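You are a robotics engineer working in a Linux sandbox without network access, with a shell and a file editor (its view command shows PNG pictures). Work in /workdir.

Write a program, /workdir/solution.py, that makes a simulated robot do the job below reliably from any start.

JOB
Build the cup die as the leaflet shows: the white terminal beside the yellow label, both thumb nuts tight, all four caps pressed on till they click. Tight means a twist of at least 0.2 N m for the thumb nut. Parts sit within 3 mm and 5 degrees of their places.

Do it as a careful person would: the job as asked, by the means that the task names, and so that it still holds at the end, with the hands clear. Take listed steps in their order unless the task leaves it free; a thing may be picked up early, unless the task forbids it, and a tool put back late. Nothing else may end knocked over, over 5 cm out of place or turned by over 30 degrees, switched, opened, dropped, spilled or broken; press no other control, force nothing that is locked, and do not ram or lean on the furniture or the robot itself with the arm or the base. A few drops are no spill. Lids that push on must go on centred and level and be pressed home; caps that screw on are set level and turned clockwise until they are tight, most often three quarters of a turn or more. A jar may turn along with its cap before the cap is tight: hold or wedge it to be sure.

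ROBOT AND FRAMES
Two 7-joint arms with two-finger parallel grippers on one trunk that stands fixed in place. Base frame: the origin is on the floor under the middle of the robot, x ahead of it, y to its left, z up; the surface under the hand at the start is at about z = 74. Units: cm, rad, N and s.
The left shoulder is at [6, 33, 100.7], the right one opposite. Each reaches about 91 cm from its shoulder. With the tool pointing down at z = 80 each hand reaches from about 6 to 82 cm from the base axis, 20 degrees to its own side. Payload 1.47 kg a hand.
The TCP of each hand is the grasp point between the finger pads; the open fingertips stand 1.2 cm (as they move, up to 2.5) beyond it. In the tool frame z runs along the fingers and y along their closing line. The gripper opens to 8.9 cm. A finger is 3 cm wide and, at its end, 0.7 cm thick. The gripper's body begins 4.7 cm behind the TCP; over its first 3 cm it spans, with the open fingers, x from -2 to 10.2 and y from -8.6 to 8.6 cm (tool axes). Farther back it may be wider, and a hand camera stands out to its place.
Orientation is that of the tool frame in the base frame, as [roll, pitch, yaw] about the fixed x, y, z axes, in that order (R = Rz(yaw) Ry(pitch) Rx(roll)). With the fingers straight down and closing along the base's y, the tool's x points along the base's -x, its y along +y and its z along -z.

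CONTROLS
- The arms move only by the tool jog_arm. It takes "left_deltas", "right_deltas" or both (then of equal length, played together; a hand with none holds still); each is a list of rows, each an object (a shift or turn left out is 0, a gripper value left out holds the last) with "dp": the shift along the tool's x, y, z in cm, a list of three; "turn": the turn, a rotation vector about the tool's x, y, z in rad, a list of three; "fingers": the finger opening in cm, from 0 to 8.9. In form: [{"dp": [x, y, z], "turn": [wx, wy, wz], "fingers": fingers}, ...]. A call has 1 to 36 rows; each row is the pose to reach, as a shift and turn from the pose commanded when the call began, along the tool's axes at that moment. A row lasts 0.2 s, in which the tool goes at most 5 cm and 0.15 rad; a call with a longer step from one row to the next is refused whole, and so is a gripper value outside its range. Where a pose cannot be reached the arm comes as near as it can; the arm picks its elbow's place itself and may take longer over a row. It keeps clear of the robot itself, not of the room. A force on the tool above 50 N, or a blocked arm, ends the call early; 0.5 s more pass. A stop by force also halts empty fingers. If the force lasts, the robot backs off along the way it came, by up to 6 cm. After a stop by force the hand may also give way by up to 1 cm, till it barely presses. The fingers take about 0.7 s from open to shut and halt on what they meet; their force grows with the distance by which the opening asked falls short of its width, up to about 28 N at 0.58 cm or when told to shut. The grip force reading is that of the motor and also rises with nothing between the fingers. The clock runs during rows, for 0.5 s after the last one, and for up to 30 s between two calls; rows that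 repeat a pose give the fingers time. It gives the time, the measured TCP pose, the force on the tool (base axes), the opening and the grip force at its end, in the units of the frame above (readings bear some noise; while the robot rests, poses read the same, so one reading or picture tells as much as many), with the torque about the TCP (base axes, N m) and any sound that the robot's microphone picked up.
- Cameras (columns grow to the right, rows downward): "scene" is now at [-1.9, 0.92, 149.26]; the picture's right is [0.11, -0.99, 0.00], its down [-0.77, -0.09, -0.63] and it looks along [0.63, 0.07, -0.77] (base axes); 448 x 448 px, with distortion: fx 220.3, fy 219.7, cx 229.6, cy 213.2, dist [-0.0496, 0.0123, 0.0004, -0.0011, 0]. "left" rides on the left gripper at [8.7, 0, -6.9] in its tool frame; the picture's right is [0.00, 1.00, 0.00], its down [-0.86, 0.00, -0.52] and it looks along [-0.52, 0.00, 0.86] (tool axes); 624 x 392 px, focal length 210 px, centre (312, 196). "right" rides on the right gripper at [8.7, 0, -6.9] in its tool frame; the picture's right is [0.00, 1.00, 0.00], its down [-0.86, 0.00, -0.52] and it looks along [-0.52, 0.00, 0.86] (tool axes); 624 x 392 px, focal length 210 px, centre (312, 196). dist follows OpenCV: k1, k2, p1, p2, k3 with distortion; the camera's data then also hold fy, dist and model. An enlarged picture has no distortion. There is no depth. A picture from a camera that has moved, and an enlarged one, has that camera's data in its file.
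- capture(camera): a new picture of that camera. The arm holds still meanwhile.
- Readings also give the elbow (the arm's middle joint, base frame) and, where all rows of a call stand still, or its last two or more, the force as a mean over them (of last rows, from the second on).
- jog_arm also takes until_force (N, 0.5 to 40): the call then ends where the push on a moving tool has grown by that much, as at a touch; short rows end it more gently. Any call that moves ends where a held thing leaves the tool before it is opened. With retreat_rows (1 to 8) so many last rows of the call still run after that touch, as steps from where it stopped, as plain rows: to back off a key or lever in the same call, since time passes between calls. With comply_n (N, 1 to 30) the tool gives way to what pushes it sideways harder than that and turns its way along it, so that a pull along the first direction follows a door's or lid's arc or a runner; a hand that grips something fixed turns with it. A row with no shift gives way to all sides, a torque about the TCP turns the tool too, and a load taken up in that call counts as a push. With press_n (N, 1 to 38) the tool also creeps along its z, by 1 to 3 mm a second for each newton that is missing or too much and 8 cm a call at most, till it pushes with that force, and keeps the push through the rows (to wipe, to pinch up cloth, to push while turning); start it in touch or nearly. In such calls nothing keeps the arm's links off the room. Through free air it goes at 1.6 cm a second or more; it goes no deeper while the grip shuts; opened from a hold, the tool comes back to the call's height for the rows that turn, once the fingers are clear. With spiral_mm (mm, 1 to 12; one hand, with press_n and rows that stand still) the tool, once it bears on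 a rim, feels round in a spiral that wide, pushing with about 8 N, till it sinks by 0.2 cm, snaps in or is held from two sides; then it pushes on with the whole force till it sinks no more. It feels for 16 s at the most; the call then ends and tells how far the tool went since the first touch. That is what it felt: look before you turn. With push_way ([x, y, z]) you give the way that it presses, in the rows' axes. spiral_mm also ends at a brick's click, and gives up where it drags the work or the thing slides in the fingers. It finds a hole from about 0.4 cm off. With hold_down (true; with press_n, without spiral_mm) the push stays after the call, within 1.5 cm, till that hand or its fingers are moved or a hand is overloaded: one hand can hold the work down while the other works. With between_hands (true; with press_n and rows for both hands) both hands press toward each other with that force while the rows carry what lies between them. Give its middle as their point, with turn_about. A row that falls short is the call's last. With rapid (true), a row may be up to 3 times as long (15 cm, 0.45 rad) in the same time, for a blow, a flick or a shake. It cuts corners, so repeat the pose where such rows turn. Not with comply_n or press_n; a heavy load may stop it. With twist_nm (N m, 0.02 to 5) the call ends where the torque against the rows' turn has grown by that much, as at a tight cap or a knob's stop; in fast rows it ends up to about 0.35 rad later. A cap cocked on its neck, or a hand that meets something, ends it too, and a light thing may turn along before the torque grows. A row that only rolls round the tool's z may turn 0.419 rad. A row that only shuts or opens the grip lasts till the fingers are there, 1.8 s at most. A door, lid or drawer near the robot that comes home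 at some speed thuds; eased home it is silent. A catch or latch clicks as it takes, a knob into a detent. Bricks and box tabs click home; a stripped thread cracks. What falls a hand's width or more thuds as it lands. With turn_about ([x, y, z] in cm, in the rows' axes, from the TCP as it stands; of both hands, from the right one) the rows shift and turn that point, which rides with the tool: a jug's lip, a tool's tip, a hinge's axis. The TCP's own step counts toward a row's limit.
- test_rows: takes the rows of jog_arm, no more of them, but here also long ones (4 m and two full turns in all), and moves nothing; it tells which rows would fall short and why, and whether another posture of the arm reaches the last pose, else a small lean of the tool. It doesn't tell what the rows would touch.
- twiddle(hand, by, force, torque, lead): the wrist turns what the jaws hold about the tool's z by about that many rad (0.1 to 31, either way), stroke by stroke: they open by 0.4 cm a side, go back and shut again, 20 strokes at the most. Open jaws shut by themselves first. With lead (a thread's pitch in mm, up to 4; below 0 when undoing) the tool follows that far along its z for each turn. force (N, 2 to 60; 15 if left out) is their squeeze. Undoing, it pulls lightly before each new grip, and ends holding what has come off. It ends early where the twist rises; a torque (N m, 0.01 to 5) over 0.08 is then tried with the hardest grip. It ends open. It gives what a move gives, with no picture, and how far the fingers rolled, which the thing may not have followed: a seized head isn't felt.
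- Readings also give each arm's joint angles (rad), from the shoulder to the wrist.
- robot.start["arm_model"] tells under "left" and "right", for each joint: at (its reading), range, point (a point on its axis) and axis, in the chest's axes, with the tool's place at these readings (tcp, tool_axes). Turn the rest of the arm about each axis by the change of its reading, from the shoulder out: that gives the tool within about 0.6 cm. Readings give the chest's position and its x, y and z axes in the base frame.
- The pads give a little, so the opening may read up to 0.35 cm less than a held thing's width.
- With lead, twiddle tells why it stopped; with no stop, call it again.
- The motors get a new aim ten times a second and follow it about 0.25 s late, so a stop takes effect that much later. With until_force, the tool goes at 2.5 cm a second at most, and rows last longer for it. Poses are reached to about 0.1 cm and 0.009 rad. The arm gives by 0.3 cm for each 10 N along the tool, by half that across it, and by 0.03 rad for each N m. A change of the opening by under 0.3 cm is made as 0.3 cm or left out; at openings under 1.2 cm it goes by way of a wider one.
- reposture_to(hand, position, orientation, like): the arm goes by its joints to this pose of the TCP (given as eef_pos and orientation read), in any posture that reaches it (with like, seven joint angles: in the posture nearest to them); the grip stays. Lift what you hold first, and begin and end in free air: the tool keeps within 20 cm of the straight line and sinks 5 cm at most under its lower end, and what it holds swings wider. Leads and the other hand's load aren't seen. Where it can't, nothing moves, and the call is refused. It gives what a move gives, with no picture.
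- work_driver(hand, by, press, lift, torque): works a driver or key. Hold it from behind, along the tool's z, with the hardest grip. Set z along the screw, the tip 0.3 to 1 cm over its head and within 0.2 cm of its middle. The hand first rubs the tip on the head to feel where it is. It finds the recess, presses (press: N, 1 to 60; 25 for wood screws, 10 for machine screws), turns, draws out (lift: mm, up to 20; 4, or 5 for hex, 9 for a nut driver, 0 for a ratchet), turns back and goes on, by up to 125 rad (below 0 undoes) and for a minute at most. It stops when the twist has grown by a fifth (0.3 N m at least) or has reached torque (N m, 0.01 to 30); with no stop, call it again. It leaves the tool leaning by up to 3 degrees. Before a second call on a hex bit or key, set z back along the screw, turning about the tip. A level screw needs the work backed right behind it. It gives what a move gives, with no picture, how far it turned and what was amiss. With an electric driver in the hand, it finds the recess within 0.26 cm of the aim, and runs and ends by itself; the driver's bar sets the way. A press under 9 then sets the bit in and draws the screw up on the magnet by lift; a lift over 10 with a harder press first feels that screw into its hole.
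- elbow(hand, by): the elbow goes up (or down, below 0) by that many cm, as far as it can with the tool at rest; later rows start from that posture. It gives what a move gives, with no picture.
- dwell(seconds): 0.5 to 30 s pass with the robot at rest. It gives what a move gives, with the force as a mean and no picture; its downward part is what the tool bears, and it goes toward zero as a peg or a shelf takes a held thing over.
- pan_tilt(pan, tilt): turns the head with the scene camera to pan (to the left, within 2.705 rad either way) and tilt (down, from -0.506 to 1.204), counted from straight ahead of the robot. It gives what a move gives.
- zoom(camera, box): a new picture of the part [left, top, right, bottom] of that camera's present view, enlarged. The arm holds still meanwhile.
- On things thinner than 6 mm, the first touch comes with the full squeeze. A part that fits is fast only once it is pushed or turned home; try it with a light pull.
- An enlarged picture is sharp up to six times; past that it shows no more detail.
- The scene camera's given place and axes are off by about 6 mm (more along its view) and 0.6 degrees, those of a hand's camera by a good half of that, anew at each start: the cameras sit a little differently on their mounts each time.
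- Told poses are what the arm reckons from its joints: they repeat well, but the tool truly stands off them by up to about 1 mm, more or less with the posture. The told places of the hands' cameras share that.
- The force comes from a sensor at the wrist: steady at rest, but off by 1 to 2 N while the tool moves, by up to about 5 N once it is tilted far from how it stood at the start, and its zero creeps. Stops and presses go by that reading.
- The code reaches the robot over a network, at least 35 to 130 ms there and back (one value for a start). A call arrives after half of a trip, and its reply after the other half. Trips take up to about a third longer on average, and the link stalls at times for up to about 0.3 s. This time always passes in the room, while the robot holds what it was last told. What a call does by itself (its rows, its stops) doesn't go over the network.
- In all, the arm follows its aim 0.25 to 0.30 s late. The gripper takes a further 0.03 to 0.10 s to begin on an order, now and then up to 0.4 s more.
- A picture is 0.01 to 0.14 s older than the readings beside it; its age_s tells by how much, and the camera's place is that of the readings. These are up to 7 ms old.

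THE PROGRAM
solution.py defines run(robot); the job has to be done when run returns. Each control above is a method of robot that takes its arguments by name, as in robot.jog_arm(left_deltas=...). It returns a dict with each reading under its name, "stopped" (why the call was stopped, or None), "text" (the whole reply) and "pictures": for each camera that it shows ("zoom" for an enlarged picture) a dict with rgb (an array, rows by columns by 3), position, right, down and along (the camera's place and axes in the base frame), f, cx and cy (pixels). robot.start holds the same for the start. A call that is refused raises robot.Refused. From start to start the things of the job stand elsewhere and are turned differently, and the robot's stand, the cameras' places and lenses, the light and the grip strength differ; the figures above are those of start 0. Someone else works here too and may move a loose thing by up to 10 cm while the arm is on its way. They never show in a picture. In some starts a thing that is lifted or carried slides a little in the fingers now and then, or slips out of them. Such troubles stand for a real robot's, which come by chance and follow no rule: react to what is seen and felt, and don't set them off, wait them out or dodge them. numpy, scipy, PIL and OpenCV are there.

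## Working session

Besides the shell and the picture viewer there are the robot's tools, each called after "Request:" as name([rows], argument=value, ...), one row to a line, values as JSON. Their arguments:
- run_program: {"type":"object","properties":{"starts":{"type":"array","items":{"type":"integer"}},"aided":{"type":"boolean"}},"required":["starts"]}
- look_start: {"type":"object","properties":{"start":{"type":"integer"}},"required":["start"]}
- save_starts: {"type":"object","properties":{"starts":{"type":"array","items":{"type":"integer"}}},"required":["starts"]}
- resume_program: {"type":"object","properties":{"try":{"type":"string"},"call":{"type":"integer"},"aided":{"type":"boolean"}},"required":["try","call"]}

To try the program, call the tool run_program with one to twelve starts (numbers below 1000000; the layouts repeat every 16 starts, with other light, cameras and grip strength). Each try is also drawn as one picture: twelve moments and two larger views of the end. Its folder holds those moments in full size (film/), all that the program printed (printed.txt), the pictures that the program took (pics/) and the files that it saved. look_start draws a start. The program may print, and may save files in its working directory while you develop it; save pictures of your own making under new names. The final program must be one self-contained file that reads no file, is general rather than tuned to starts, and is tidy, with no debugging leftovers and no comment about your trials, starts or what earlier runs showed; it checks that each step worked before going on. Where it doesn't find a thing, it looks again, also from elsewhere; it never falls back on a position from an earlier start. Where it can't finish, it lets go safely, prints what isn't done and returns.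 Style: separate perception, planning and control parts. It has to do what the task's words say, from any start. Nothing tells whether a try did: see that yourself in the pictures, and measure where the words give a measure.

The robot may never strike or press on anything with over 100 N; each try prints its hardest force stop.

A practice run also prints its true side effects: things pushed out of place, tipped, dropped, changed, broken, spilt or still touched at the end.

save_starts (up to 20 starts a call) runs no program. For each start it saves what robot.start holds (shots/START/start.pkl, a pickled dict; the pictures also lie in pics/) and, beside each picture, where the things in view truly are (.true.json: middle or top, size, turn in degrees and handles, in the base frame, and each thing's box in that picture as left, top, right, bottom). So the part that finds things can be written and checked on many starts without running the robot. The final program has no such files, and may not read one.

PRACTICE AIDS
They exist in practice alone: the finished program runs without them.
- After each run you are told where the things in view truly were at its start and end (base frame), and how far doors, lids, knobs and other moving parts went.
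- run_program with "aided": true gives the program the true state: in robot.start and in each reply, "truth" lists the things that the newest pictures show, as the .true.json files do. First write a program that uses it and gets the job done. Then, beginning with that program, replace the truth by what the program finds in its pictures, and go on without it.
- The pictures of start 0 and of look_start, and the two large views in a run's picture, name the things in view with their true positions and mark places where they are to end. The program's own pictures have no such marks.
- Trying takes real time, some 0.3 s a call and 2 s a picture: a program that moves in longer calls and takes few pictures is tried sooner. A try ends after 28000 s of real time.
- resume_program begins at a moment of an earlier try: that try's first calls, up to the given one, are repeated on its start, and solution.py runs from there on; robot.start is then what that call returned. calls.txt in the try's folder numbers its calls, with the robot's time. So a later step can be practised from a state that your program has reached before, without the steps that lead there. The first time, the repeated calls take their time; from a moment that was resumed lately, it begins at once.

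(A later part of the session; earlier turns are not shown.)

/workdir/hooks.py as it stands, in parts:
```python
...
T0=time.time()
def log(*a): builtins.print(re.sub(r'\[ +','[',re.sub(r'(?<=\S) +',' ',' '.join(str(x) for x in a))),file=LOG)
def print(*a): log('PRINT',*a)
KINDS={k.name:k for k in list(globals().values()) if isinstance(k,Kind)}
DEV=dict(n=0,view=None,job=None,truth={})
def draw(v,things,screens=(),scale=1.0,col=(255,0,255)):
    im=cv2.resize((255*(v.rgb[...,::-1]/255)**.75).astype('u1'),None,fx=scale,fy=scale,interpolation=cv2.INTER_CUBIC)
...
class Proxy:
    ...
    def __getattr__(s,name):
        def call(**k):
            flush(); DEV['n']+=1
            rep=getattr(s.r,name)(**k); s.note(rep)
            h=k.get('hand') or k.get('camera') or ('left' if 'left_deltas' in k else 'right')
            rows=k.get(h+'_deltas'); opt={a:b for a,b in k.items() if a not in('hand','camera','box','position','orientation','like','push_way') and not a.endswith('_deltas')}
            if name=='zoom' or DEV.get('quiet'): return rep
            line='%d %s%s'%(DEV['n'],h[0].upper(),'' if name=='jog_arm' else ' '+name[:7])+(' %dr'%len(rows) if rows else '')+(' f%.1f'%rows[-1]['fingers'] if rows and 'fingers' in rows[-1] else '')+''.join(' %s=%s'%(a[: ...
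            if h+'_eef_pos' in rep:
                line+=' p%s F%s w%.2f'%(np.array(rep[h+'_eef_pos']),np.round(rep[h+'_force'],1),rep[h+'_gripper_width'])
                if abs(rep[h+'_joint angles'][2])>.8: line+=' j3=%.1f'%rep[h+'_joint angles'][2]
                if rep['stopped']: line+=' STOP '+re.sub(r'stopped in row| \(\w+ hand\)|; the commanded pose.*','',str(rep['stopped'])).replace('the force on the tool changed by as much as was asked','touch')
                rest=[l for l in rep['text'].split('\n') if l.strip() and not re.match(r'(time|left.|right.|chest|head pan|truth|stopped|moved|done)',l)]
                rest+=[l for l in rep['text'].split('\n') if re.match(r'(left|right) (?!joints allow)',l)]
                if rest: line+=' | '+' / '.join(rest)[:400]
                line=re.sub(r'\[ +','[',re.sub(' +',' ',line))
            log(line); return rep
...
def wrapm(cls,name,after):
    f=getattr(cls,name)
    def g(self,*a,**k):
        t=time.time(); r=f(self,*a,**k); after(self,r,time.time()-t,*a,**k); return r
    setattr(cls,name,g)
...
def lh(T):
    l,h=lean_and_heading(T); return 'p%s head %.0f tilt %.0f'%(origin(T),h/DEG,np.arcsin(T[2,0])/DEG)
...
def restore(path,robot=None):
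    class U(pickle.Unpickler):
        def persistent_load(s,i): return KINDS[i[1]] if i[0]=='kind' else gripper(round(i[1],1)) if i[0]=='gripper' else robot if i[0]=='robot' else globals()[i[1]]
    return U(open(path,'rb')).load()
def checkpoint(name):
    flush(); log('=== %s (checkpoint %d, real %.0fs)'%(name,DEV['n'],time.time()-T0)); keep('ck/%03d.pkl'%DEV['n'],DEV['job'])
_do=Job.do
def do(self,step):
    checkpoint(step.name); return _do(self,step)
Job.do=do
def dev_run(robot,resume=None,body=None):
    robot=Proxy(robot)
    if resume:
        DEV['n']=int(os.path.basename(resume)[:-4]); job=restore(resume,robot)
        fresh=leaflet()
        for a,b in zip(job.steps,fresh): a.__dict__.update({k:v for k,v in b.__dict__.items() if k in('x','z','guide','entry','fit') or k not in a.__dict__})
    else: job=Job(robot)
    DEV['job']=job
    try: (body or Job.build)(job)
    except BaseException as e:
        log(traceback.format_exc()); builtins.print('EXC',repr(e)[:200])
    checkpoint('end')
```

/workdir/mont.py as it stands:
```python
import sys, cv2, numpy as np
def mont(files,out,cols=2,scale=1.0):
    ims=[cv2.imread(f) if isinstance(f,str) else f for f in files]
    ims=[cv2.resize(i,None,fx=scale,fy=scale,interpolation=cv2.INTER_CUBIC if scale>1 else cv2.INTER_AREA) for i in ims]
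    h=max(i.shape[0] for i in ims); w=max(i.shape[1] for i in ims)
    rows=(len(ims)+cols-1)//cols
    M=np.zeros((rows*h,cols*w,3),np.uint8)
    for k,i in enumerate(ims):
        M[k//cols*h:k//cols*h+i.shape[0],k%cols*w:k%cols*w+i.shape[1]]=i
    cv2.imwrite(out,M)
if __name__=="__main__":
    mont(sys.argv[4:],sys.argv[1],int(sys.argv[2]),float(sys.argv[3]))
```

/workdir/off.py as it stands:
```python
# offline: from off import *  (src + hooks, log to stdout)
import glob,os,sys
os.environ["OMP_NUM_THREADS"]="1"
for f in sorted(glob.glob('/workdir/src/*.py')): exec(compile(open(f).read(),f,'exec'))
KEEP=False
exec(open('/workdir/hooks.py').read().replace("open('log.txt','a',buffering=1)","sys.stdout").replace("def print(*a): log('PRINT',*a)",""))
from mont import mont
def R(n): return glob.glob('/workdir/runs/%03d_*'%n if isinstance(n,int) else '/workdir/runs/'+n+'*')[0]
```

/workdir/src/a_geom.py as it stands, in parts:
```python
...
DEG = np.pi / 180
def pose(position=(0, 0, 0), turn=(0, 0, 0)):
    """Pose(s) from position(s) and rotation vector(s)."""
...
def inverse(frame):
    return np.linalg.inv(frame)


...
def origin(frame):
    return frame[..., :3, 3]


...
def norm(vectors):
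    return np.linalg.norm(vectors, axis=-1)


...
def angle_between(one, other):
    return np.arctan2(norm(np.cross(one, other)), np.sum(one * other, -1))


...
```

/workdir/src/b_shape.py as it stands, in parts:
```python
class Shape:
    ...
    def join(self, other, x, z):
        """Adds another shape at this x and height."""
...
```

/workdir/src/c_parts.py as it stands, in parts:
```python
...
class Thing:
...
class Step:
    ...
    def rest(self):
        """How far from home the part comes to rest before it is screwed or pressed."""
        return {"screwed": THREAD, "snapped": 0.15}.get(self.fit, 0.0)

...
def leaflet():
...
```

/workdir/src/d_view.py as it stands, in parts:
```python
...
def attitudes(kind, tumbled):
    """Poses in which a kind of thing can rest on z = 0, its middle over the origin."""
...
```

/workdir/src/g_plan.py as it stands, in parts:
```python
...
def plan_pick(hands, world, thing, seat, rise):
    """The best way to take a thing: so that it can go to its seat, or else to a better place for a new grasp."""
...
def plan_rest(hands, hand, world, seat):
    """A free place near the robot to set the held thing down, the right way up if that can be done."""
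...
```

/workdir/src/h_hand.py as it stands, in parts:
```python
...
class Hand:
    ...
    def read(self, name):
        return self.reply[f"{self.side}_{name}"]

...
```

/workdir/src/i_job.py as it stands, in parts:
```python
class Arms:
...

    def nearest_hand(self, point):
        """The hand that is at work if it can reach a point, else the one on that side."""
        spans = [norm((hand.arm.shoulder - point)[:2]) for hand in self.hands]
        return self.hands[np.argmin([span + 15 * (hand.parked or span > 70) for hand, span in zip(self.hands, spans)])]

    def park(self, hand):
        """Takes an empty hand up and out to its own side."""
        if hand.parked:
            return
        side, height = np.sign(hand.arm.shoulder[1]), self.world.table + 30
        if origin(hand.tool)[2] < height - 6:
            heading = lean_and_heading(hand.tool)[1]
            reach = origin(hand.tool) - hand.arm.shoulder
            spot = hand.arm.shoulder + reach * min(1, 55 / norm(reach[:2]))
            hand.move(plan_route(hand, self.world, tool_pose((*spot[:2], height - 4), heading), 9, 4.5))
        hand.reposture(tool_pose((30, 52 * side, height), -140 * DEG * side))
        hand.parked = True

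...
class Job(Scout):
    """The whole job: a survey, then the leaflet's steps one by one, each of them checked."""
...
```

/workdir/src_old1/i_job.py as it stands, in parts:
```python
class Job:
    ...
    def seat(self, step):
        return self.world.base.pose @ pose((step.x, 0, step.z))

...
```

```bash
cd /workdir; python - <<'E'
p='src/i_job.py'; s=open(p).read()
a=s.index('    def nearest_hand'); b=s.index('    def park')
s=s[:a]+'''    def nearest_hand(self, point):
        """The hand that is over a point, else the one that gets there more easily."""
        def cost(hand):
            if not hand.parked and norm((origin(hand.tool) - point)[:2]) < 10:
                return 0
            return norm((hand.arm.shoulder - point)[:2]) + 10 * hand.parked

        return min(self.hands, key=cost)

'''+s[b:]
open(p,'w').write(s)
p='hooks.py'; s=open(p).read()
s=s.replace('''_do=Job.do
def do(self,step):
    checkpoint(step.name); return _do(self,step)
Job.do=do
''','''_do=Job.do
def do(self,step):
    if step.done: return
    checkpoint(step.name); return _do(self,step)
Job.do=do
_survey=Job.survey
Job.survey=lambda s: None if DEV.get('resumed') else _survey(s)
_persist=Job.persist
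def persist(self,name,action,remedy=None):
    def loud(f):
        def g():
            try: f()
            except Mishap as m:
                DEV.setdefault('mishaps',[]).append('%s@%d: %s'%(name,DEV['n'],m)); checkpoint('MISHAP '+name)
                if len(DEV['mishaps'])>=MAXM: raise SystemExit
                raise
        return f and g
    return _persist(self,name,loud(action),loud(remedy))
Job.persist=persist
MAXM=8
wrapm(World,'sight_part',lambda s,r,dt,step,v: log('   part',r is not None and origin(inverse(s.seat(step))@r)))
''')
s=s.replace("""        fresh=leaflet()
""","""        fresh=leaflet(); DEV['resumed']=True; job.__dict__.setdefault('sweeps',1)
        for h in job.hands: h.__dict__.setdefault('clicked',False)
        for a in job.steps: a.__dict__.setdefault('done',a.part is not None)
""")
s=s.replace("""    checkpoint('end')""","""    checkpoint('end'); builtins.print('done',sum(s.done for s in job.steps),'real %.0f'%(time.time()-T0),'; '.join(DEV.get('mishaps',[]))[:400])""")
s=s.replace("if name=='zoom' or DEV.get('quiet'): return rep","if 'heard' in rep['text'] and 'heard' not in rep: log('NO HEARD KEY',list(rep))\n            if name=='zoom' or DEV.get('quiet'): return rep")
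s=s.replace("r'(time|left.|right.|chest|head pan|truth|stopped|moved|done)'","r'(time|left.|right.|chest|head pan|truth|stopped|moved|done|stops so)'")
open(p,'w').write(s)
E
cat > t2.py <<'E'
# offline regrasp planning: each kind in each attitude
from off import *
import time,sys
LOG=open('/dev/null','w')
job=restore(R(17)+'/ck/198.pkl'); W=job.world
job.sweeps=1
def show(T): return lh(T)
def sim(step,thing):
    out=[]
    for it in range(5):
        pick=plan_pick(job.hands,W,thing,W.seat(step),step.depth+2.5)
        if pick is None: out.append('NOPICK'); break
        h=pick.hand; out.append('%s c%.1f lean %.0f'%(h.side[0],pick.cost,angle_between(pick.tool[:3,2],-Z)/DEG))
        if pick.direct: out.append('DIRECT'); break
        h.held,h.hold,h.tool=thing,inverse(pick.tool)@thing.pose,pick.tool
        t=time.time(); rest=plan_rest(job.hands,h,W,W.seat(step)); h.held=None
        if rest is None: out.append('NOREST'); break
        h.tool=rest@inverse(h.hold); thing.pose=rest; out.append('rest %s ax%.0f lean %.0f (%.0fs)'%(origin(rest).round(0),angle_between(rest[:3,2],Z)/DEG,angle_between(h.tool[:3,2],-Z)/DEG,time.time()-t))
    return ' > '.join(out)
seen=set()
allthings=list(W.things)
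for i,step in enumerate(leaflet()):
    k=step.kind
    if k in seen or (len(sys.argv)>1 and k.name not in sys.argv[1:]): continue
    seen.add(k)
    W.things=[t for t in allthings if not t.kind.levels or t.loose]+[Thing(s.kind,W.seat(s)) for s in leaflet()[:i]]
    A=attitudes(k,True)
    cases=[A[0]]+([A[-1],A[-7]] if k.round else [A[18]])+([A[1]] if k.round and not k.reversible else [])
    for spot in ((44,0,74),(62,28,75.2)):
      for a in cases:
        t=Thing(k,pose(spot)@a,True); W.things.append(t)
        print(k.name,spot[:2],'ax%.0f:'%(angle_between(a[:3,2],Z)/DEG),sim(step,t),flush=True); W.things.remove(t)
E
timeout 570 python t2.py 2>&1 | cut -c1-260
```

```text
   plan_pick left cost 1.1 direct True p[43.25 0. 76.43] head -0 tilt -0 hold [-0.75 0. 2.43] 0.3s
insulating plate (44, 0) ax0: l c1.1 lean 0 > DIRECT
   plan_pick None 0.2s
insulating plate (44, 0) ax0: NOPICK
   plan_pick left cost 3.0 direct True p[58.99 28. 77.83] head 180 tilt -0 hold [3.01 0. 2.63] 0.2s
insulating plate (62, 28) ax0: l c3.0 lean 0 > DIRECT
   plan_pick left cost 0.2 direct True p[62. 28.75 77.63] head -90 tilt -0 hold [-0.75 0. 2.43] 0.2s
insulating plate (62, 28) ax0: l c0.2 lean 0 > DIRECT
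   plan_pick left cost 1.1 direct True p[43.25 0.6 76.48] head -0 tilt -0 hold [-0.75 0. 2.48] 0.5s
heater plate (44, 0) ax0: l c1.1 lean 0 > DIRECT
   plan_pick None 0.2s
heater plate (44, 0) ax0: NOPICK
   plan_pick left cost 1.4 direct True p[60.87 28.61 77.68] head 180 tilt -0 hold [1.13 0. 2.48] 0.4s
heater plate (62, 28) ax0: l c1.4 lean 0 > DIRECT
   plan_pick left cost 0.2 direct True p[61.4 28.75 77.68] head -90 tilt -0 hold [-0.75 0. 2.48] 0.4s
heater plate (62, 28) ax0: l c0.2 lean 0 > DIRECT
   plan_pick left cost 0.0 direct True p[44. -0. 77.85] head 135 tilt -0 hold [-0. 0. 3.85] 0.3s
ejector plug (44, 0) ax0: l c0.0 lean 0 > DIRECT
   plan_pick None 0.1s
ejector plug (44, 0) ax90: NOPICK
   plan_pick None 0.1s
ejector plug (44, 0) ax90: NOPICK
   plan_pick left cost 13.4 direct False p[44. -0. 76.6] head -0 tilt -0 hold [0. 0. 0.6] 0.1s
   plan_put False 0.0s
   plan_put False 0.0s
ejector plug (44, 0) ax180: l c13.4 lean 0 > NOREST
   plan_pick left cost 0.1 direct True p[62. 28. 79.05] head 150 tilt -0 hold [0. 0. 3.85] 0.4s
ejector plug (62, 28) ax0: l c0.1 lean 0 > DIRECT
   plan_pick left cost 9.4 direct False p[62.34 27.91 78.05] head 165 tilt 0 hold [-1.35 0. 1.95] 0.1s
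   plan_put False 0.0s
   plan_put p[61.3 29.65 78.05] head 165 tilt 0 0.7s
   plan_pick left cost 6.9 direct False p[61.84 29.51 78.05] head 165 tilt 0 hold [-1.9 0. 1.95] 0.1s
   plan_put False 0.0s
   plan_put p[61.84 29.51 78.05] head 165 tilt 0 0.7s
   plan_pick left cost 6.9 direct False p[61.84 29.51 78.05] head 165 tilt 0 hold [-1.9 0. 1.95] 0.1s
   plan_put False 0.0s
   plan_put p[61.84 29.51 78.05] head 165 tilt 0 0.7s
   plan_pick left cost 6.9 direct False p[61.84 29.51 78.05] head 165 tilt 0 hold [-1.9 0. 1.95] 0.1s
   plan_put False 0.0s
   plan_put p[61.84 29.51 78.05] head 165 tilt 0 0.7s
   plan_pick left cost 6.9 direct False p[61.84 29.51 78.05] head 165 tilt 0 hold [-1.9 0. 1.95] 0.1s
   plan_put False 0.0s
   plan_put p[61.84 29.51 78.05] head 165 tilt 0 0.7s
ejector plug (62, 28) ax90: l c9.4 lean 0 > rest [60. 30. 76.] ax90 lean 0 (1s) > l c6.9 lean 0 > rest [60. 30. 76.] ax90 lean 0 (1s) > l c6.9 lean 0 > rest [60. 30. 76.] ax90 lean 0 (1s) > l c6.9 lean 0 > rest [60. 30. 76.] ax90 lean 0 (1s) > l c6.9 lean 0 > 
   plan_pick left cost 7.7 direct False p[61.91 27.66 78.05] head -105 tilt -0 hold [1.35 0. 1.95] 0.1s
   plan_put False 0.0s
   plan_put p[60.65 28. 78.05] head 180 tilt 0 0.7s
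   plan_pick left cost 6.9 direct False p[60.1 28. 78.05] head 180 tilt 0 hold [1.9 0. 1.95] 0.1s
   plan_put False 0.0s
   plan_put p[60.1 28. 78.05] head 180 tilt 0 0.7s
   plan_pick left cost 6.9 direct False p[60.1 28. 78.05] head 180 tilt 0 hold [1.9 0. 1.95] 0.1s
   plan_put False 0.0s
   plan_put p[60.1 28. 78.05] head 180 tilt 0 0.7s
   plan_pick left cost 6.9 direct False p[60.1 28. 78.05] head 180 tilt 0 hold [1.9 0. 1.95] 0.1s
   plan_put False 0.0s
   plan_put p[60.1 28. 78.05] head 180 tilt 0 0.7s
   plan_pick left cost 6.9 direct False p[60.1 28. 78.05] head 180 tilt 0 hold [1.9 0. 1.95] 0.1s
   plan_put False 0.0s
   plan_put p[60.1 28. 78.05] head 180 tilt 0 0.7s
ejector plug (62, 28) ax90: l c7.7 lean 0 > rest [62. 28. 76.] ax90 lean 0 (1s) > l c6.9 lean 0 > rest [62. 28. 76.] ax90 lean 0 (1s) > l c6.9 lean 0 > rest [62. 28. 76.] ax90 lean 0 (1s) > l c6.9 lean 0 > rest [62. 28. 76.] ax90 lean 0 (1s) > l c6.9 lean 0 > 
   plan_pick left cost 11.9 direct False p[62. 28. 77.8] head 135 tilt -0 hold [0. -0. 0.6] 0.1s
   plan_put False 0.0s
   plan_put False 0.0s
ejector plug (62, 28) ax180: l c11.9 lean 0 > NOREST
   plan_pick left cost 1.1 direct True p[43.25 0. 76.73] head -0 tilt -0 hold [-0.75 0. 2.73] 0.5s
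cavity block (44, 0) ax0: l c1.1 lean 0 > DIRECT
   plan_pick None 0.2s
cavity block (44, 0) ax0: NOPICK
   plan_pick left cost 2.1 direct True p[60.87 28. 78.43] head 180 tilt -0 hold [1.13 0. 3.23] 0.4s
cavity block (62, 28) ax0: l c2.1 lean 0 > DIRECT
   plan_pick left cost 0.2 direct True p[62. 28.75 77.93] head -90 tilt -0 hold [-0.75 0. 2.73] 0.4s
cavity block (62, 28) ax0: l c0.2 lean 0 > DIRECT
   plan_pick left cost 3.0 direct True p[44. 0. 77.03] head -0 tilt -0 hold [0. 0. 3.03] 0.1s
thumb nut (44, 0) ax0: l c3.0 lean 0 > DIRECT
   plan_pick None 0.1s
thumb nut (44, 0) ax90: NOPICK
   plan_pick None 0.1s
thumb nut (44, 0) ax90: NOPICK
   plan_pick None 0.1s
thumb nut (44, 0) ax180: NOPICK
   plan_pick left cost 1.0 direct True p[62. 28. 78.23] head 150 tilt -0 hold [0. 0. 3.03] 0.2s
thumb nut (62, 28) ax0: l c1.0 lean 0 > DIRECT
   plan_pick left cost 9.5 direct False p[62.63 27.83 78.09] head 165 tilt 0 hold [-1.45 0. 1.58] 0.1s
   plan_put False 0.0s
   plan_put p[61.4 29.62 78.09] head 165 tilt 0 0.7s
   plan_pick left cost 6.9 direct False p[61.4 29.62 78.09] head 165 tilt 0 hold [-1.45 0. 1.58] 0.1s
   plan_put False 0.0s
   plan_put p[61.4 29.62 78.09] head 165 tilt 0 0.7s
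   plan_pick left cost 6.9 direct False p[61.4 29.62 78.09] head 165 tilt 0 hold [-1.45 0. 1.58] 0.1s
   plan_put False 0.0s
   plan_put p[61.4 29.62 78.09] head 165 tilt 0 0.7s
   plan_pick left cost 6.9 direct False p[61.4 29.62 78.09] head 165 tilt 0 hold [-1.45 0. 1.58] 0.1s
   plan_put False 0.0s
   plan_put p[61.4 29.62 78.09] head 165 tilt 0 0.7s
   plan_pick left cost 6.9 direct False p[61.4 29.62 78.09] head 165 tilt 0 hold [-1.45 0. 1.58] 0.1s
   plan_put False 0.0s
   plan_put p[61.4 29.62 78.09] head 165 tilt 0 0.7s
thumb nut (62, 28) ax90: l c9.5 lean 0 > rest [60. 30. 77.] ax90 lean 0 (1s) > l c6.9 lean 0 > rest [60. 30. 77.] ax90 lean 0 (1s) > l c6.9 lean 0 > rest [60. 30. 77.] ax90 lean 0 (1s) > l c6.9 lean 0 > rest [60. 30. 77.] ax90 lean 0 (1s) > l c6.9 lean 0 > res
   plan_pick left cost 8.0 direct False p[61.83 27.37 78.09] head -105 tilt -0 hold [1.45 0. 1.58] 0.1s
   plan_put False 0.0s
   plan_put p[60.6 28.38 78.09] head 165 tilt 0 0.7s
   plan_pick left cost 6.9 direct False p[60.6 28.38 78.09] head 165 tilt 0 hold [1.45 0. 1.58] 0.1s
   plan_put False 0.0s
   plan_put p[60.6 28.38 78.09] head 165 tilt 0 0.7s
   plan_pick left cost 6.9 direct False p[60.6 28.38 78.09] head 165 tilt 0 hold [1.45 0. 1.58] 0.1s
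   plan_put False 0.0s
   plan_put p[60.6 28.38 78.09] head 165 tilt 0 0.7s
   plan_pick left cost 6.9 direct False p[60.6 28.38 78.09] head 165 tilt 0 hold [1.45 0. 1.58] 0.1s
   plan_put False 0.0s
   plan_put p[60.6 28.38 78.09] head 165 tilt 0 0.7s
   plan_pick left cost 6.9 direct False p[60.6 28.38 78.09] head 165 tilt 0 hold [1.45 0. 1.58] 0.1s
   plan_put False 0.0s
   plan_put p[60.6 28.38 78.09] head 165 tilt 0 0.7s
thumb nut (62, 28) ax90: l c8.0 lean 0 > rest [62. 28. 77.] ax90 lean 0 (1s) > l c6.9 lean 0 > rest [62. 28. 77.] ax90 lean 0 (1s) > l c6.9 lean 0 > rest [62. 28. 77.] ax90 lean 0 (1s) > l c6.9 lean 0 > rest [62. 28. 77.] ax90 lean 0 (1s) > l c6.9 lean 0 > res
   plan_pick None 0.1s
thumb nut (62, 28) ax180: NOPICK
   plan_pick left cost 0.1 direct True p[44. -0. 79.05] head 150 tilt -0 hold [0. 0. 5.05] 1.2s
cup punch (44, 0) ax0: l c0.1 lean 0 > DIRECT
   plan_pick left cost 8.5 direct False p[43.85 -0.37 77.49] head 165 tilt 0 hold [-3.5 -0. 1.55] 0.6s
   plan_put False 0.0s
   plan_put p[40.91 -3.38 77.55] head 105 tilt -0 0.7s
   plan_pick left cost 6.4 direct False p[41.11 -4.13 77.34] head 105 tilt -30 hold [-3.03 0. 3.3 ] 0.6s
   plan_put p[39.33 -8.84 78.28] head 120 tilt 60 0.6s
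   plan_pick left cost 0.1 direct True p[40. -10. 79.05] head 135 tilt -0 hold [0. 0. 5.05] 1.2s
cup punch (44, 0) ax90: l c8.5 lean 15 > rest [40.  0. 76.] ax90 lean 0 (1s) > l c6.4 lean 30 > rest [ 40. -10.  74.] ax0 lean 60 (1s) > l c0.1 lean 0 > DIRECT
   plan_pick left cost 8.1 direct False p[43.38 -0.82 77.44] head 77 tilt -14 hold [-3.96 -0. 2.61] 0.6s
   plan_put p[39.25 -9.3 78.5 ] head -120 tilt 75 0.5s
   plan_pick left cost 0.1 direct True p[40. -8. 79.05] head 135 tilt -0 hold [0. 0. 5.05] 1.2s
cup punch (44, 0) ax90: l c8.1 lean 21 > rest [40. -8. 74.] ax0 lean 75 (1s) > l c0.1 lean 0 > DIRECT
   plan_pick left cost 11.0 direct False p[42.94 0.28 78.7 ] head -15 tilt -45 hold [-2.47 0. -0.93] 1.0s
   plan_put False 0.0s
   plan_put p[41.75 -1.75 78.25] head 135 tilt 0 0.7s
   plan_pick left cost 8.9 direct False p[42. -2.55 78.01] head 127 tilt -30 hold [-3.38 0. 0.64] 0.7s
   plan_put False 0.0s
   plan_put p[40.88 -5.27 77.44] head 105 tilt -0 0.7s
   plan_pick left cost 7.2 direct False p[41.08 -6.01 77.23] head 105 tilt -30 hold [-3.38 0. 2.45] 0.6s
   plan_put p[39.25 -9.3 77.9 ] head -120 tilt 75 0.5s
   plan_pick left cost 0.1 direct True p[40. -8. 79.05] head 135 tilt -0 hold [0. 0. 5.05] 1.2s
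cup punch (44, 0) ax180: l c11.0 lean 45 > rest [40.  0. 79.] ax135 lean 0 (1s) > l c8.9 lean 33 > rest [40. -2. 77.] ax105 lean 0 (1s) > l c7.2 lean 30 > rest [40. -8. 74.] ax0 lean 75 (1s) > l c0.1 lean 0 > DIRECT
   plan_pick left cost 0.1 direct True p[62. 28. 80.25] head 150 tilt -0 hold [0. 0. 5.05] 0.9s
cup punch (62, 28) ax0: l c0.1 lean 0 > DIRECT
   plan_pick left cost 7.5 direct False p[61.95 28.01 78.75] head 165 tilt 0 hold [-3.5 0. 1.55] 0.6s
   plan_put False 0.0s
   plan_put p[67.5 30. 78.75] head 180 tilt 0 0.7s
   plan_pick left cost 6.7 direct False p[67.9 30. 78.7] head 180 tilt -15 hold [-3.38 0. 2.45] 0.6s
   plan_put p[64.5 32. 79.1] head 180 tilt 75 0.4s
   plan_pick left cost 0.1 direct True p[66. 32. 80.25] head 180 tilt -0 hold [0. 0. 5.05] 0.9s
cup punch (62, 28) ax90: l c7.5 lean 0 > rest [64. 30. 77.] ax90 lean 0 (1s) > l c6.7 lean 15 > rest [66. 32. 75.] ax0 lean 75 (0s) > l c0.1 lean 0 > DIRECT
   plan_pick left cost 7.5 direct False p[61.54 27.76 78.64] head -103 tilt 14 hold [3.38 0. 2.45] 0.6s
   plan_put False 0.1s
   plan_put p[58.62 30. 79.24] head 180 tilt 0 0.7s
   plan_pick left cost 3.0 direct True p[57.52 30.2 78.76] head -170 tilt 43 hold [1.75 0. 4.58] 0.6s
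cup punch (62, 28) ax90: l c7.5 lean 21 > rest [62. 30. 77.] ax75 lean 0 (1s) > l c3.0 lean 46 > DIRECT
   plan_pick left cost 10.9 direct False p[62. 29.1 79.9] head -90 tilt -45 hold [-2.47 0. -0.93] 0.8s
   plan_put False 0.0s
   plan_put p[64.47 30. 79.45] head 180 tilt -0 0.7s
   plan_pick left cost 9.0 direct False p[64.88 30. 79.4 ] head 180 tilt -15 hold [-3.03 0. -0.2 ] 0.7s
   plan_put False 0.0s
   plan_put p[69.03 30. 78.75] head 180 tilt -0 0.7s
   plan_pick left cost 8.2 direct False p[69.43 30. 78.7 ] head 180 tilt -15 hold [-3.38 0. 0.64] 0.6s
   plan_put False 0.0s
   plan_put p[69.38 30. 78.64] head 180 tilt 0 0.7s
   plan_pick left cost 7.5 direct False p[69.78 30. 78.59] head 180 tilt -15 hold [-3.5 0. 1.55] 0.5s
   plan_put False 0.0s
   plan_put p[69.5 30. 78.75] head 180 tilt 0 0.7s
   plan_pick left cost 6.9 direct False p[69.5 30. 78.75] head 180 tilt 0 hold [-3.5 0. 1.55] 0.5s
   plan_put False 0.0s
   plan_put p[69.5 30. 78.75] head 180 tilt 0 0.7s
cup punch (62, 28) ax180: l c10.9 lean 45 > rest [62. 30. 80.] ax135 lean 0 (1s) > l c9.0 lean 15 > rest [66. 30. 79.] ax120 lean 0 (1s) > l c8.2 lean 15 > rest [66. 30. 78.] ax105 lean 0 (1s) > l c7.5 lean 15 > rest [66. 30. 77.] ax90 lean 0 (1s) > l c6.9 lea
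   plan_pick left cost 3.1 direct True p[44. 0. 76.51] head -0 tilt -0 hold [0. 0. 2.51] 0.2s
draw ring (44, 0) ax0: l c3.1 lean 0 > DIRECT
   plan_pick left cost 6.6 direct False p[42.64 0.05 77.64] head 161 tilt 29 hold [1. 0. 1.94] 0.3s
   plan_put False 0.0s
   plan_put p[39.3 0.7 78.1] head 135 tilt 0 0.7s
   plan_pick right cost 3.7 direct True p[38.46 1.54 77.42] head 150 tilt 57 hold [-0. -0. 2.51] 0.5s
draw ring (44, 0) ax90: l c6.6 lean 33 > rest [40.  0. 76.] ax60 lean 0 (1s) > r c3.7 lean 60 > DIRECT
   plan_pick left cost 7.1 direct False p[43.36 -1.21 77.64] head 79 tilt -29 hold [-0.13 0. 1.44] 0.3s
   plan_put False 0.0s
   plan_put p[40.09 -0.09 78.08] head 135 tilt 0 0.7s
   plan_pick left cost 5.1 direct False p[40.57 -0.57 77.9 ] head 135 tilt -30 hold [-0.07 0. 1.49] 0.4s
   plan_put False 0.0s
   plan_put p[40.05 -0.05 77.58] head 135 tilt 0 0.7s
   plan_pick left cost 2.3 direct True p[40.64 -0.64 77.66] head 135 tilt -30 hold [0. -0. 1.81] 0.5s
draw ring (44, 0) ax90: l c7.1 lean 33 > rest [40.  0. 77.] ax120 lean 0 (1s) > l c5.1 lean 30 > rest [40.  0. 76.] ax150 lean 0 (1s) > l c2.3 lean 30 > DIRECT
   plan_pick left cost 1.1 direct True p[62. 28. 77.71] head 105 tilt -0 hold [0. 0. 2.51] 0.3s
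draw ring (62, 28) ax0: l c1.1 lean 0 > DIRECT
   plan_pick left cost 6.8 direct False p[60.5 28.72 78.84] head 169 tilt 29 hold [1.26 -0. 2.09] 0.3s
   plan_put False 0.1s
   plan_put p[60.74 30. 79.45] head 180 tilt 0 0.7s
   plan_pick left cost 3.3 direct True p[59.82 30. 78.62] head -165 tilt 57 hold [0. 0. 2.51] 0.4s
draw ring (62, 28) ax90: l c6.8 lean 33 > rest [62. 30. 77.] ax60 lean 0 (1s) > l c3.3 lean 60 > DIRECT
   plan_pick left cost 6.5 direct False p[62.34 29.29 78.88] head -105 tilt -30 hold [-1. 0. 1.94] 0.3s
   plan_put False 0.0s
   plan_put p[62.96 30.26 79.3 ] head -165 tilt -0 0.7s
   plan_pick left cost 5.2 direct False p[63.25 30.59 79.23] head -174 tilt -14 hold [-0.81 -0. 2.18] 0.3s
   plan_put False 0.0s
   plan_put p[62.79 30.21 79.14] head -165 tilt -0 0.7s
   plan_pick left cost 3.4 direct True p[63.63 30.53 79.17] head -178 tilt -28 hold [-0.38 0. 2.76] 0.3s
draw ring (62, 28) ax90: l c6.5 lean 30 > rest [62. 30. 77.] ax60 lean 0 (1s) > l c5.2 lean 19 > rest [62. 30. 77.] ax45 lean 0 (1s) > l c3.4 lean 31 > DIRECT
   plan_pick left cost 0.0 direct True p[44. -0. 84.] head 150 tilt -0 hold [0. 0. 10.] 1.3s
guide pillar (44, 0) ax0: l c0.0 lean 0 > DIRECT
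   plan_pick None 0.5s
guide pillar (44, 0) ax90: NOPICK
   plan_pick None 0.5s
guide pillar (44, 0) ax90: NOPICK
   plan_pick left cost 10.9 direct False p[43.62 -1.4 78.5 ] head 75 tilt -45 hold [-5.62 0. -3.57] 1.0s
   plan_put False 0.0s
   plan_put p[43.45 -5.43 78.56] head 105 tilt 0 0.7s
   plan_pick left cost 8.8 direct False p[43.72 -6.42 78.29] head 105 tilt -30 hold [-7.68 0. -0.01] 0.9s
   plan_put False 0.0s
   plan_put p[42. -11.68 77.53] head 90 tilt 0 0.7s
   plan_pick left cost 7.2 direct False p[42. -12.7 77.26] head 90 tilt -30 hold [-7.68 0. 4.11] 0.7s
   plan_put p[40.6 -10.6 82.48] head 135 tilt 75 0.6s
   plan_pick left cost 0.0 direct True p[42. -12. 84.] head 135 tilt -0 hold [0. 0. 10.] 1.4s
guide pillar (44, 0) ax180: l c10.9 lean 45 > rest [42.  0. 82.] ax135 lean 0 (1s) > l c8.8 lean 30 > rest [42. -4. 78.] ax105 lean 0 (1s) > l c7.2 lean 30 > rest [ 42. -12.  74.] ax0 lean 75 (1s) > l c0.0 lean 0 > DIRECT
   plan_pick left cost 0.0 direct True p[62. 28. 85.2] head 180 tilt -0 hold [0. 0. 10.] 1.1s
guide pillar (62, 28) ax0: l c0.0 lean 0 > DIRECT
   plan_pick left cost 10.3 direct False p[62.92 27.75 78.05] head 165 tilt 0 hold [-6.45 0. 2.05] 0.6s
   plan_put False 0.0s
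   plan_put p[68.23 29.67 78.05] head -165 tilt 0 0.7s
   plan_pick left cost 6.9 direct False p[69.68 30.06 78.05] head -165 tilt 0 hold [-7.95 0. 2.05] 0.6s
   plan_put False 0.0s
   plan_put p[73.68 32.06 78.05] head -165 tilt 0 0.8s
   plan_pick left cost 6.9 direct False p[73.68 32.06 78.05] head -165 tilt 0 hold [-7.95 -0. 2.05] 0.6s
   plan_put False 0.0s
   plan_put p[73.68 34.06 78.05] head -165 tilt 0 0.7s
   plan_pick left cost 6.9 direct False p[73.68 34.06 78.05] head -165 tilt 0 hold [-7.95 -0. 2.05] 0.5s
   plan_put False 0.0s
   plan_put p[73.68 36.06 78.05] head -165 tilt 0 0.7s
   plan_pick left cost 6.9 direct False p[73.68 36.06 78.05] head -165 tilt 0 hold [-7.95 -0. 2.05] 0.5s
   plan_put False 0.0s
   plan_put p[73.68 38.06 78.05] head -165 tilt 0 0.7s
guide pillar (62, 28) ax90: l c10.3 lean 0 > rest [62. 28. 76.] ax90 lean 0 (1s) > l c6.9 lean 0 > rest [66. 30. 76.] ax90 lean 0 (1s) > l c6.9 lean 0 > rest [66. 32. 76.] ax90 lean 0 (1s) > l c6.9 lean 0 > rest [66. 34. 76.] ax90 lean 0 (1s) > l c6.9 lean 0 >
   plan_pick left cost 8.2 direct False p[61.75 27.08 78.05] head -105 tilt -0 hold [6.45 0. 2.05] 0.5s
   plan_put False 0.0s
   plan_put p[55.55 28. 78.05] head 180 tilt 0 0.7s
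   plan_pick left cost 6.9 direct False p[54.05 28. 78.05] head 180 tilt 0 hold [7.95 0. 2.05] 0.6s
   plan_put False 0.0s
   plan_put p[50.05 28. 78.05] head 180 tilt 0 0.7s
   plan_pick left cost 6.9 direct False p[50.05 28. 78.05] head 180 tilt 0 hold [7.95 0. 2.05] 0.6s
   plan_put False 0.0s
   plan_put p[48.02 34.88 78.05] head 120 tilt 0 0.7s
   plan_pick left cost 7.0 direct False p[48.02 34.88 78.05] head 120 tilt 0 hold [7.95 -0. 2.05] 0.6s
   plan_put False 0.0s
   plan_put p[47.94 39.68 78.05] head 105 tilt 0 0.7s
   plan_pick left cost 7.0 direct False p[47.94 39.68 78.05] head 105 tilt 0 hold [7.95 0. 2.05] 0.5s
   plan_put False 0.0s
   plan_put p[47.94 43.68 78.05] head 105 tilt 0 0.7s
guide pillar (62, 28) ax90: l c8.2 lean 0 > rest [62. 28. 76.] ax90 lean 0 (1s) > l c6.9 lean 0 > rest [58. 28. 76.] ax90 lean 0 (1s) > l c6.9 lean 0 > rest [52. 28. 76.] ax90 lean 0 (1s) > l c7.0 lean 0 > rest [50. 32. 76.] ax90 lean 0 (1s) > l c7.0 lean 0 > 
   plan_pick left cost 10.9 direct False p[62.72 29.25 79.7 ] head -120 tilt -45 hold [-5.62 0. -3.57] 0.9s
   plan_put False 0.0s
   plan_put p[67.43 29.45 79.76] head -165 tilt 0 0.7s
   plan_pick left cost 9.0 direct False p[67.94 29.59 79.69] head -165 tilt -15 hold [-6.88 0. -1.93] 0.8s
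   plan_put False 0.0s
   plan_put p[72.88 30. 79.32] head 180 tilt -0 0.7s
   plan_pick left cost 8.5 direct False p[72.88 30. 79.32] head 180 tilt -0 hold [-6.88 0. -1.93] 0.7s
   plan_put False 0.0s
   plan_put p[72.88 30. 79.32] head 180 tilt -0 0.7s
   plan_pick left cost 8.5 direct False p[72.88 30. 79.32] head 180 tilt -0 hold [-6.88 0. -1.93] 0.7s
   plan_put False 0.0s
   plan_put p[72.88 30. 79.32] head 180 tilt -0 0.7s
   plan_pick left cost 8.5 direct False p[72.88 30. 79.32] head 180 tilt -0 hold [-6.88 0. -1.93] 0.7s
   plan_put False 0.0s
   plan_put p[72.88 30. 79.32] head 180 tilt -0 0.7s
guide pillar (62, 28) ax180: l c10.9 lean 45 > rest [62. 28. 83.] ax135 lean 0 (1s) > l c9.0 lean 15 > rest [66. 30. 81.] ax120 lean 0 (1s) > l c8.5 lean 0 > rest [66. 30. 81.] ax120 lean 0 (1s) > l c8.5 lean 0 > rest [66. 30. 81.] ax120 lean 0 (1s) > l c8.5 l
   plan_pick left cost 1.2 direct True p[44. -0. 78.46] head 45 tilt -0 hold [0. 0. 4.46] 1.1s
rubber spring (44, 0) ax0: l c1.2 lean 0 > DIRECT
   plan_pick right cost 6.9 direct False p[41.7 0.62 76.95] head -15 tilt -30 hold [-3.38 0. 3.51] 0.6s
   plan_put p[39.05 5.05 78.68] head -135 tilt 60 0.6s
   plan_pick left cost 1.1 direct True p[40. 6. 78.46] head 150 tilt -0 hold [-0. 0. 4.46] 1.6s
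rubber spring (44, 0) ax90: r c6.9 lean 30 > rest [40.  6. 74.] ax0 lean 60 (1s) > l c1.1 lean 0 > DIRECT
   plan_pick left cost 9.4 direct False p[43.2 -1.44 77.1 ] head 75 tilt -0 hold [0.7 0. 1.56] 0.6s
   plan_put False 0.0s
   plan_put p[39.51 0.49 77.16] head 135 tilt 0 0.7s
   plan_pick left cost 6.7 direct False p[39.08 0.92 77.1 ] head 135 tilt -15 hold [1.64 0. 1.12] 0.7s
   plan_put False 0.0s
   plan_put p[36.84 3.16 77.85] head 135 tilt 0 0.7s
   plan_pick right cost 5.1 direct True p[37.62 2.38 77.4 ] head -45 tilt 45 hold [-0.85 -0. 0.08] 0.9s
rubber spring (44, 0) ax90: l c9.4 lean 15 > rest [40.  0. 76.] ax90 lean 0 (1s) > l c6.7 lean 15 > rest [38.  2. 77.] ax105 lean 0 (1s) > r c5.1 lean 45 > DIRECT
   plan_pick left cost 1.1 direct True p[62. 28. 79.66] head 150 tilt -0 hold [0. 0. 4.46] 1.1s
rubber spring (62, 28) ax0: l c1.1 lean 0 > DIRECT
   plan_pick left cost 7.1 direct False p[60.45 28.41 78.35] head 165 tilt -0 hold [3.9 0. 1.56] 0.6s
   plan_put False 0.0s
   plan_put p[58.23 31.01 78.35] head 165 tilt 0 0.7s
   plan_pick left cost 6.7 direct False p[60.75 30.34 78.3 ] head 165 tilt -15 hold [1.64 0. 1.12] 0.6s
   plan_put False 0.0s
   plan_put p[58.36 30. 79.05] head 180 tilt -0 0.7s
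   plan_pick left cost 5.6 direct False p[59.14 30. 78.84] head 180 tilt -30 hold [1.2 0. 0.35] 0.8s
   plan_put False 0.0s
   plan_put p[56.8 30. 79.94] head 180 tilt -0 0.7s
   plan_pick left cost 2.6 direct True p[57.73 30. 79.62] head 180 tilt -37 hold [0.24 0. -0.13] 1.0s
rubber spring (62, 28) ax90: l c7.1 lean 0 > rest [62. 30. 77.] ax90 lean 0 (1s) > l c6.7 lean 15 > rest [60. 30. 78.] ax105 lean 0 (1s) > l c5.6 lean 30 > rest [58. 30. 80.] ax135 lean 0 (1s) > l c2.6 lean 37 > DIRECT
   plan_pick left cost 6.5 direct False p[62.36 29.33 78.15] head -105 tilt -30 hold [-2.51 0. 3.01] 0.6s
   plan_put p[62.65 30. 78.88] head 180 tilt 60 0.5s
   plan_pick left cost 1.1 direct True p[64. 30. 79.66] head 180 tilt -0 hold [0. 0. 4.46] 1.0s
rubber spring (62, 28) ax90: l c6.5 lean 30 > rest [64. 30. 75.] ax0 lean 60 (0s) > l c1.1 lean 0 > DIRECT
   plan_pick left cost 1.1 direct True p[43.25 0. 76.62] head -0 tilt -0 hold [-0.75 0. 2.62] 0.5s
punch plate (44, 0) ax0: l c1.1 lean 0 > DIRECT
   plan_pick None 0.3s
punch plate (44, 0) ax0: NOPICK
   plan_pick left cost 2.6 direct True p[59.85 28. 78.22] head 180 tilt -0 hold [2.15 0. 3.02] 0.4s
punch plate (62, 28) ax0: l c2.6 lean 0 > DIRECT
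   plan_pick left cost 0.2 direct True p[62. 28.75 77.82] head -90 tilt -0 hold [-0.75 0. 2.62] 0.4s
punch plate (62, 28) ax0: l c0.2 lean 0 > DIRECT
   plan_pick left cost 3.6 direct True p[44. 0. 76.89] head -0 tilt -0 hold [0. 0. 2.89] 0.4s
pillar cap (44, 0) ax0: l c3.6 lean 0 > DIRECT
   plan_pick None 0.3s
pillar cap (44, 0) ax90: NOPICK
   plan_pick None 0.3s
pillar cap (44, 0) ax90: NOPICK
   plan_pick None 0.3s
pillar cap (44, 0) ax180: NOPICK
   plan_pick left cost 1.6 direct True p[62. 28. 78.09] head 105 tilt -0 hold [0. 0. 2.89] 0.5s
pillar cap (62, 28) ax0: l c1.6 lean 0 > DIRECT
   plan_pick left cost 9.6 direct False p[62.47 27.87 78.04] head 165 tilt 0 hold [-1.3 0. 1.59] 0.3s
   plan_put False 0.0s
   plan_put p[61.26 29.66 78.04] head 165 tilt 0 0.6s
   plan_pick left cost 6.9 direct False p[61.26 29.66 78.04] head 165 tilt 0 hold [-1.3 0. 1.59] 0.3s
   plan_put False 0.0s
   plan_put p[61.26 29.66 78.04] head 165 tilt 0 0.6s
   plan_pick left cost 6.9 direct False p[61.26 29.66 78.04] head 165 tilt 0 hold [-1.3 0. 1.59] 0.3s
   plan_put False 0.0s
   plan_put p[61.26 29.66 78.04] head 165 tilt 0 0.6s
   plan_pick left cost 6.9 direct False p[61.26 29.66 78.04] head 165 tilt 0 hold [-1.3 0. 1.59] 0.3s
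   plan_put False 0.0s
   plan_put p[61.26 29.66 78.04] head 165 tilt 0 0.6s
   plan_pick left cost 6.9 direct False p[61.26 29.66 78.04] head 165 tilt 0 hold [-1.3 0. 1.59] 0.3s
   plan_put False 0.0s
   plan_put p[61.26 29.66 78.04] head 165 tilt 0 0.6s
pillar cap (62, 28) ax90: l c9.6 lean 0 > rest [60. 30. 76.] ax90 lean 0 (1s) > l c6.9 lean 0 > rest [60. 30. 76.] ax90 lean 0 (1s) > l c6.9 lean 0 > rest [60. 30. 76.] ax90 lean 0 (1s) > l c6.9 lean 0 > rest [60. 30. 76.] ax90 lean 0 (1s) > l c6.9 lean 0 > re
   plan_pick left cost 8.8 direct False p[61.87 27.53 78.04] head 75 tilt 0 hold [-1.3 0. 1.59] 0.3s
   plan_put False 0.0s
   plan_put p[62. 28.7 78.04] head 90 tilt 0 0.6s
   plan_pick left cost 7.0 direct False p[62. 28.7 78.04] head 90 tilt 0 hold [-1.3 0. 1.59] 0.3s
   plan_put False 0.0s
   plan_put p[62. 28.7 78.04] head 90 tilt 0 0.6s
   plan_pick left cost 7.0 direct False p[62. 28.7 78.04] head 90 tilt 0 hold [-1.3 0. 1.59] 0.3s
   plan_put False 0.0s
   plan_put p[62. 28.7 78.04] head 90 tilt 0 0.6s
   plan_pick left cost 7.0 direct False p[62. 28.7 78.04] head 90 tilt 0 hold [-1.3 0. 1.59] 0.3s
   plan_put False 0.0s
   plan_put p[62. 28.7 78.04] head 90 tilt 0 0.6s
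   plan_pick left cost 7.0 direct False p[62. 28.7 78.04] head 90 tilt 0 hold [-1.3 0. 1.59] 0.3s
   plan_put False 0.0s
   plan_put p[62. 28.7 78.04] head 90 tilt 0 0.6s
pillar cap (62, 28) ax90: l c8.8 lean 0 > rest [62. 30. 76.] ax90 lean 0 (1s) > l c7.0 lean 0 > rest [62. 30. 76.] ax90 lean 0 (1s) > l c7.0 lean 0 > rest [62. 30. 76.] ax90 lean 0 (1s) > l c7.0 lean 0 > rest [62. 30. 76.] ax90 lean 0 (1s) > l c7.0 lean 0 > re
   plan_pick None 0.3s
pillar cap (62, 28) ax180: NOPICK
   plan_pick left cost 3.3 direct True p[44. -0. 77.4] head -0 tilt -0 hold [0. 0. 3.4] 0.5s
punch cap (44, 0) ax0: l c3.3 lean 0 > DIRECT
   plan_pick None 0.4s
punch cap (44, 0) ax90: NOPICK
   plan_pick None 0.4s
punch cap (44, 0) ax90: NOPICK
   plan_pick left cost 13.1 direct False p[44. -0. 76.62] head -0 tilt -0 hold [0. 0. 1.] 0.5s
   plan_put False 0.0s
   plan_put False 0.0s
punch cap (44, 0) ax180: l c13.1 lean 0 > NOREST
   plan_pick left cost 1.4 direct True p[62. 28. 78.6] head 150 tilt -0 hold [0. 0. 3.4] 0.6s
punch cap (62, 28) ax0: l c1.4 lean 0 > DIRECT
   plan_pick left cost 8.3 direct False p[62.14 27.96 78.05] head 165 tilt 0 hold [-0.95 0. 1.95] 0.5s
   plan_put False 0.0s
   plan_put p[60.92 27.75 78.05] head 165 tilt 0 0.6s
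   plan_pick left cost 6.9 direct False p[60.92 27.75 78.05] head 165 tilt 0 hold [-0.95 0. 1.95] 0.5s
   plan_put False 0.0s
   plan_put p[60.92 27.75 78.05] head 165 tilt 0 0.6s
   plan_pick left cost 6.9 direct False p[60.92 27.75 78.05] head 165 tilt 0 hold [-0.95 0. 1.95] 0.5s
   plan_put False 0.0s
   plan_put p[60.92 27.75 78.05] head 165 tilt 0 0.6s
   plan_pick left cost 6.9 direct False p[60.92 27.75 78.05] head 165 tilt 0 hold [-0.95 0. 1.95] 0.5s
   plan_put False 0.0s
   plan_put p[60.92 27.75 78.05] head 165 tilt 0 0.6s
   plan_pick left cost 6.9 direct False p[60.92 27.75 78.05] head 165 tilt 0 hold [-0.95 0. 1.95] 0.5s
   plan_put False 0.0s
   plan_put p[60.92 27.75 78.05] head 165 tilt 0 0.6s
punch cap (62, 28) ax90: l c8.3 lean 0 > rest [60. 28. 76.] ax90 lean 0 (1s) > l c6.9 lean 0 > rest [60. 28. 76.] ax90 lean 0 (1s) > l c6.9 lean 0 > rest [60. 28. 76.] ax90 lean 0 (1s) > l c6.9 lean 0 > rest [60. 28. 76.] ax90 lean 0 (1s) > l c6.9 lean 0 > res
   plan_pick left cost 7.5 direct False p[61.96 27.86 78.05] head 75 tilt 0 hold [-0.95 0. 1.95] 0.5s
   plan_put False 0.0s
   plan_put p[60.92 27.75 78.05] head 165 tilt 0 0.6s
   plan_pick left cost 6.9 direct False p[60.92 27.75 78.05] head 165 tilt 0 hold [-0.95 0. 1.95] 0.5s
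   plan_put False 0.0s
   plan_put p[60.92 27.75 78.05] head 165 tilt 0 0.6s
   plan_pick left cost 6.9 direct False p[60.92 27.75 78.05] head 165 tilt 0 hold [-0.95 0. 1.95] 0.5s
   plan_put False 0.0s
   plan_put p[60.92 27.75 78.05] head 165 tilt 0 0.6s
   plan_pick left cost 6.9 direct False p[60.92 27.75 78.05] head 165 tilt 0 hold [-0.95 0. 1.95] 0.5s
   plan_put False 0.0s
   plan_put p[60.92 27.75 78.05] head 165 tilt 0 0.6s
   plan_pick left cost 6.9 direct False p[60.92 27.75 78.05] head 165 tilt 0 hold [-0.95 0. 1.95] 0.5s
   plan_put False 0.0s
   plan_put p[60.92 27.75 78.05] head 165 tilt 0 0.6s
punch cap (62, 28) ax90: l c7.5 lean 0 > rest [60. 28. 76.] ax90 lean 0 (1s) > l c6.9 lean 0 > rest [60. 28. 76.] ax90 lean 0 (1s) > l c6.9 lean 0 > rest [60. 28. 76.] ax90 lean 0 (1s) > l c6.9 lean 0 > rest [60. 28. 76.] ax90 lean 0 (1s) > l c6.9 lean 0 > res
   plan_pick left cost 11.7 direct False p[62. 28. 77.82] head 105 tilt -0 hold [-0. 0. 1.] 0.5s
   plan_put False 0.0s
   plan_put False 0.0s
punch cap (62, 28) ax180: l c11.7 lean 0 > NOREST
```

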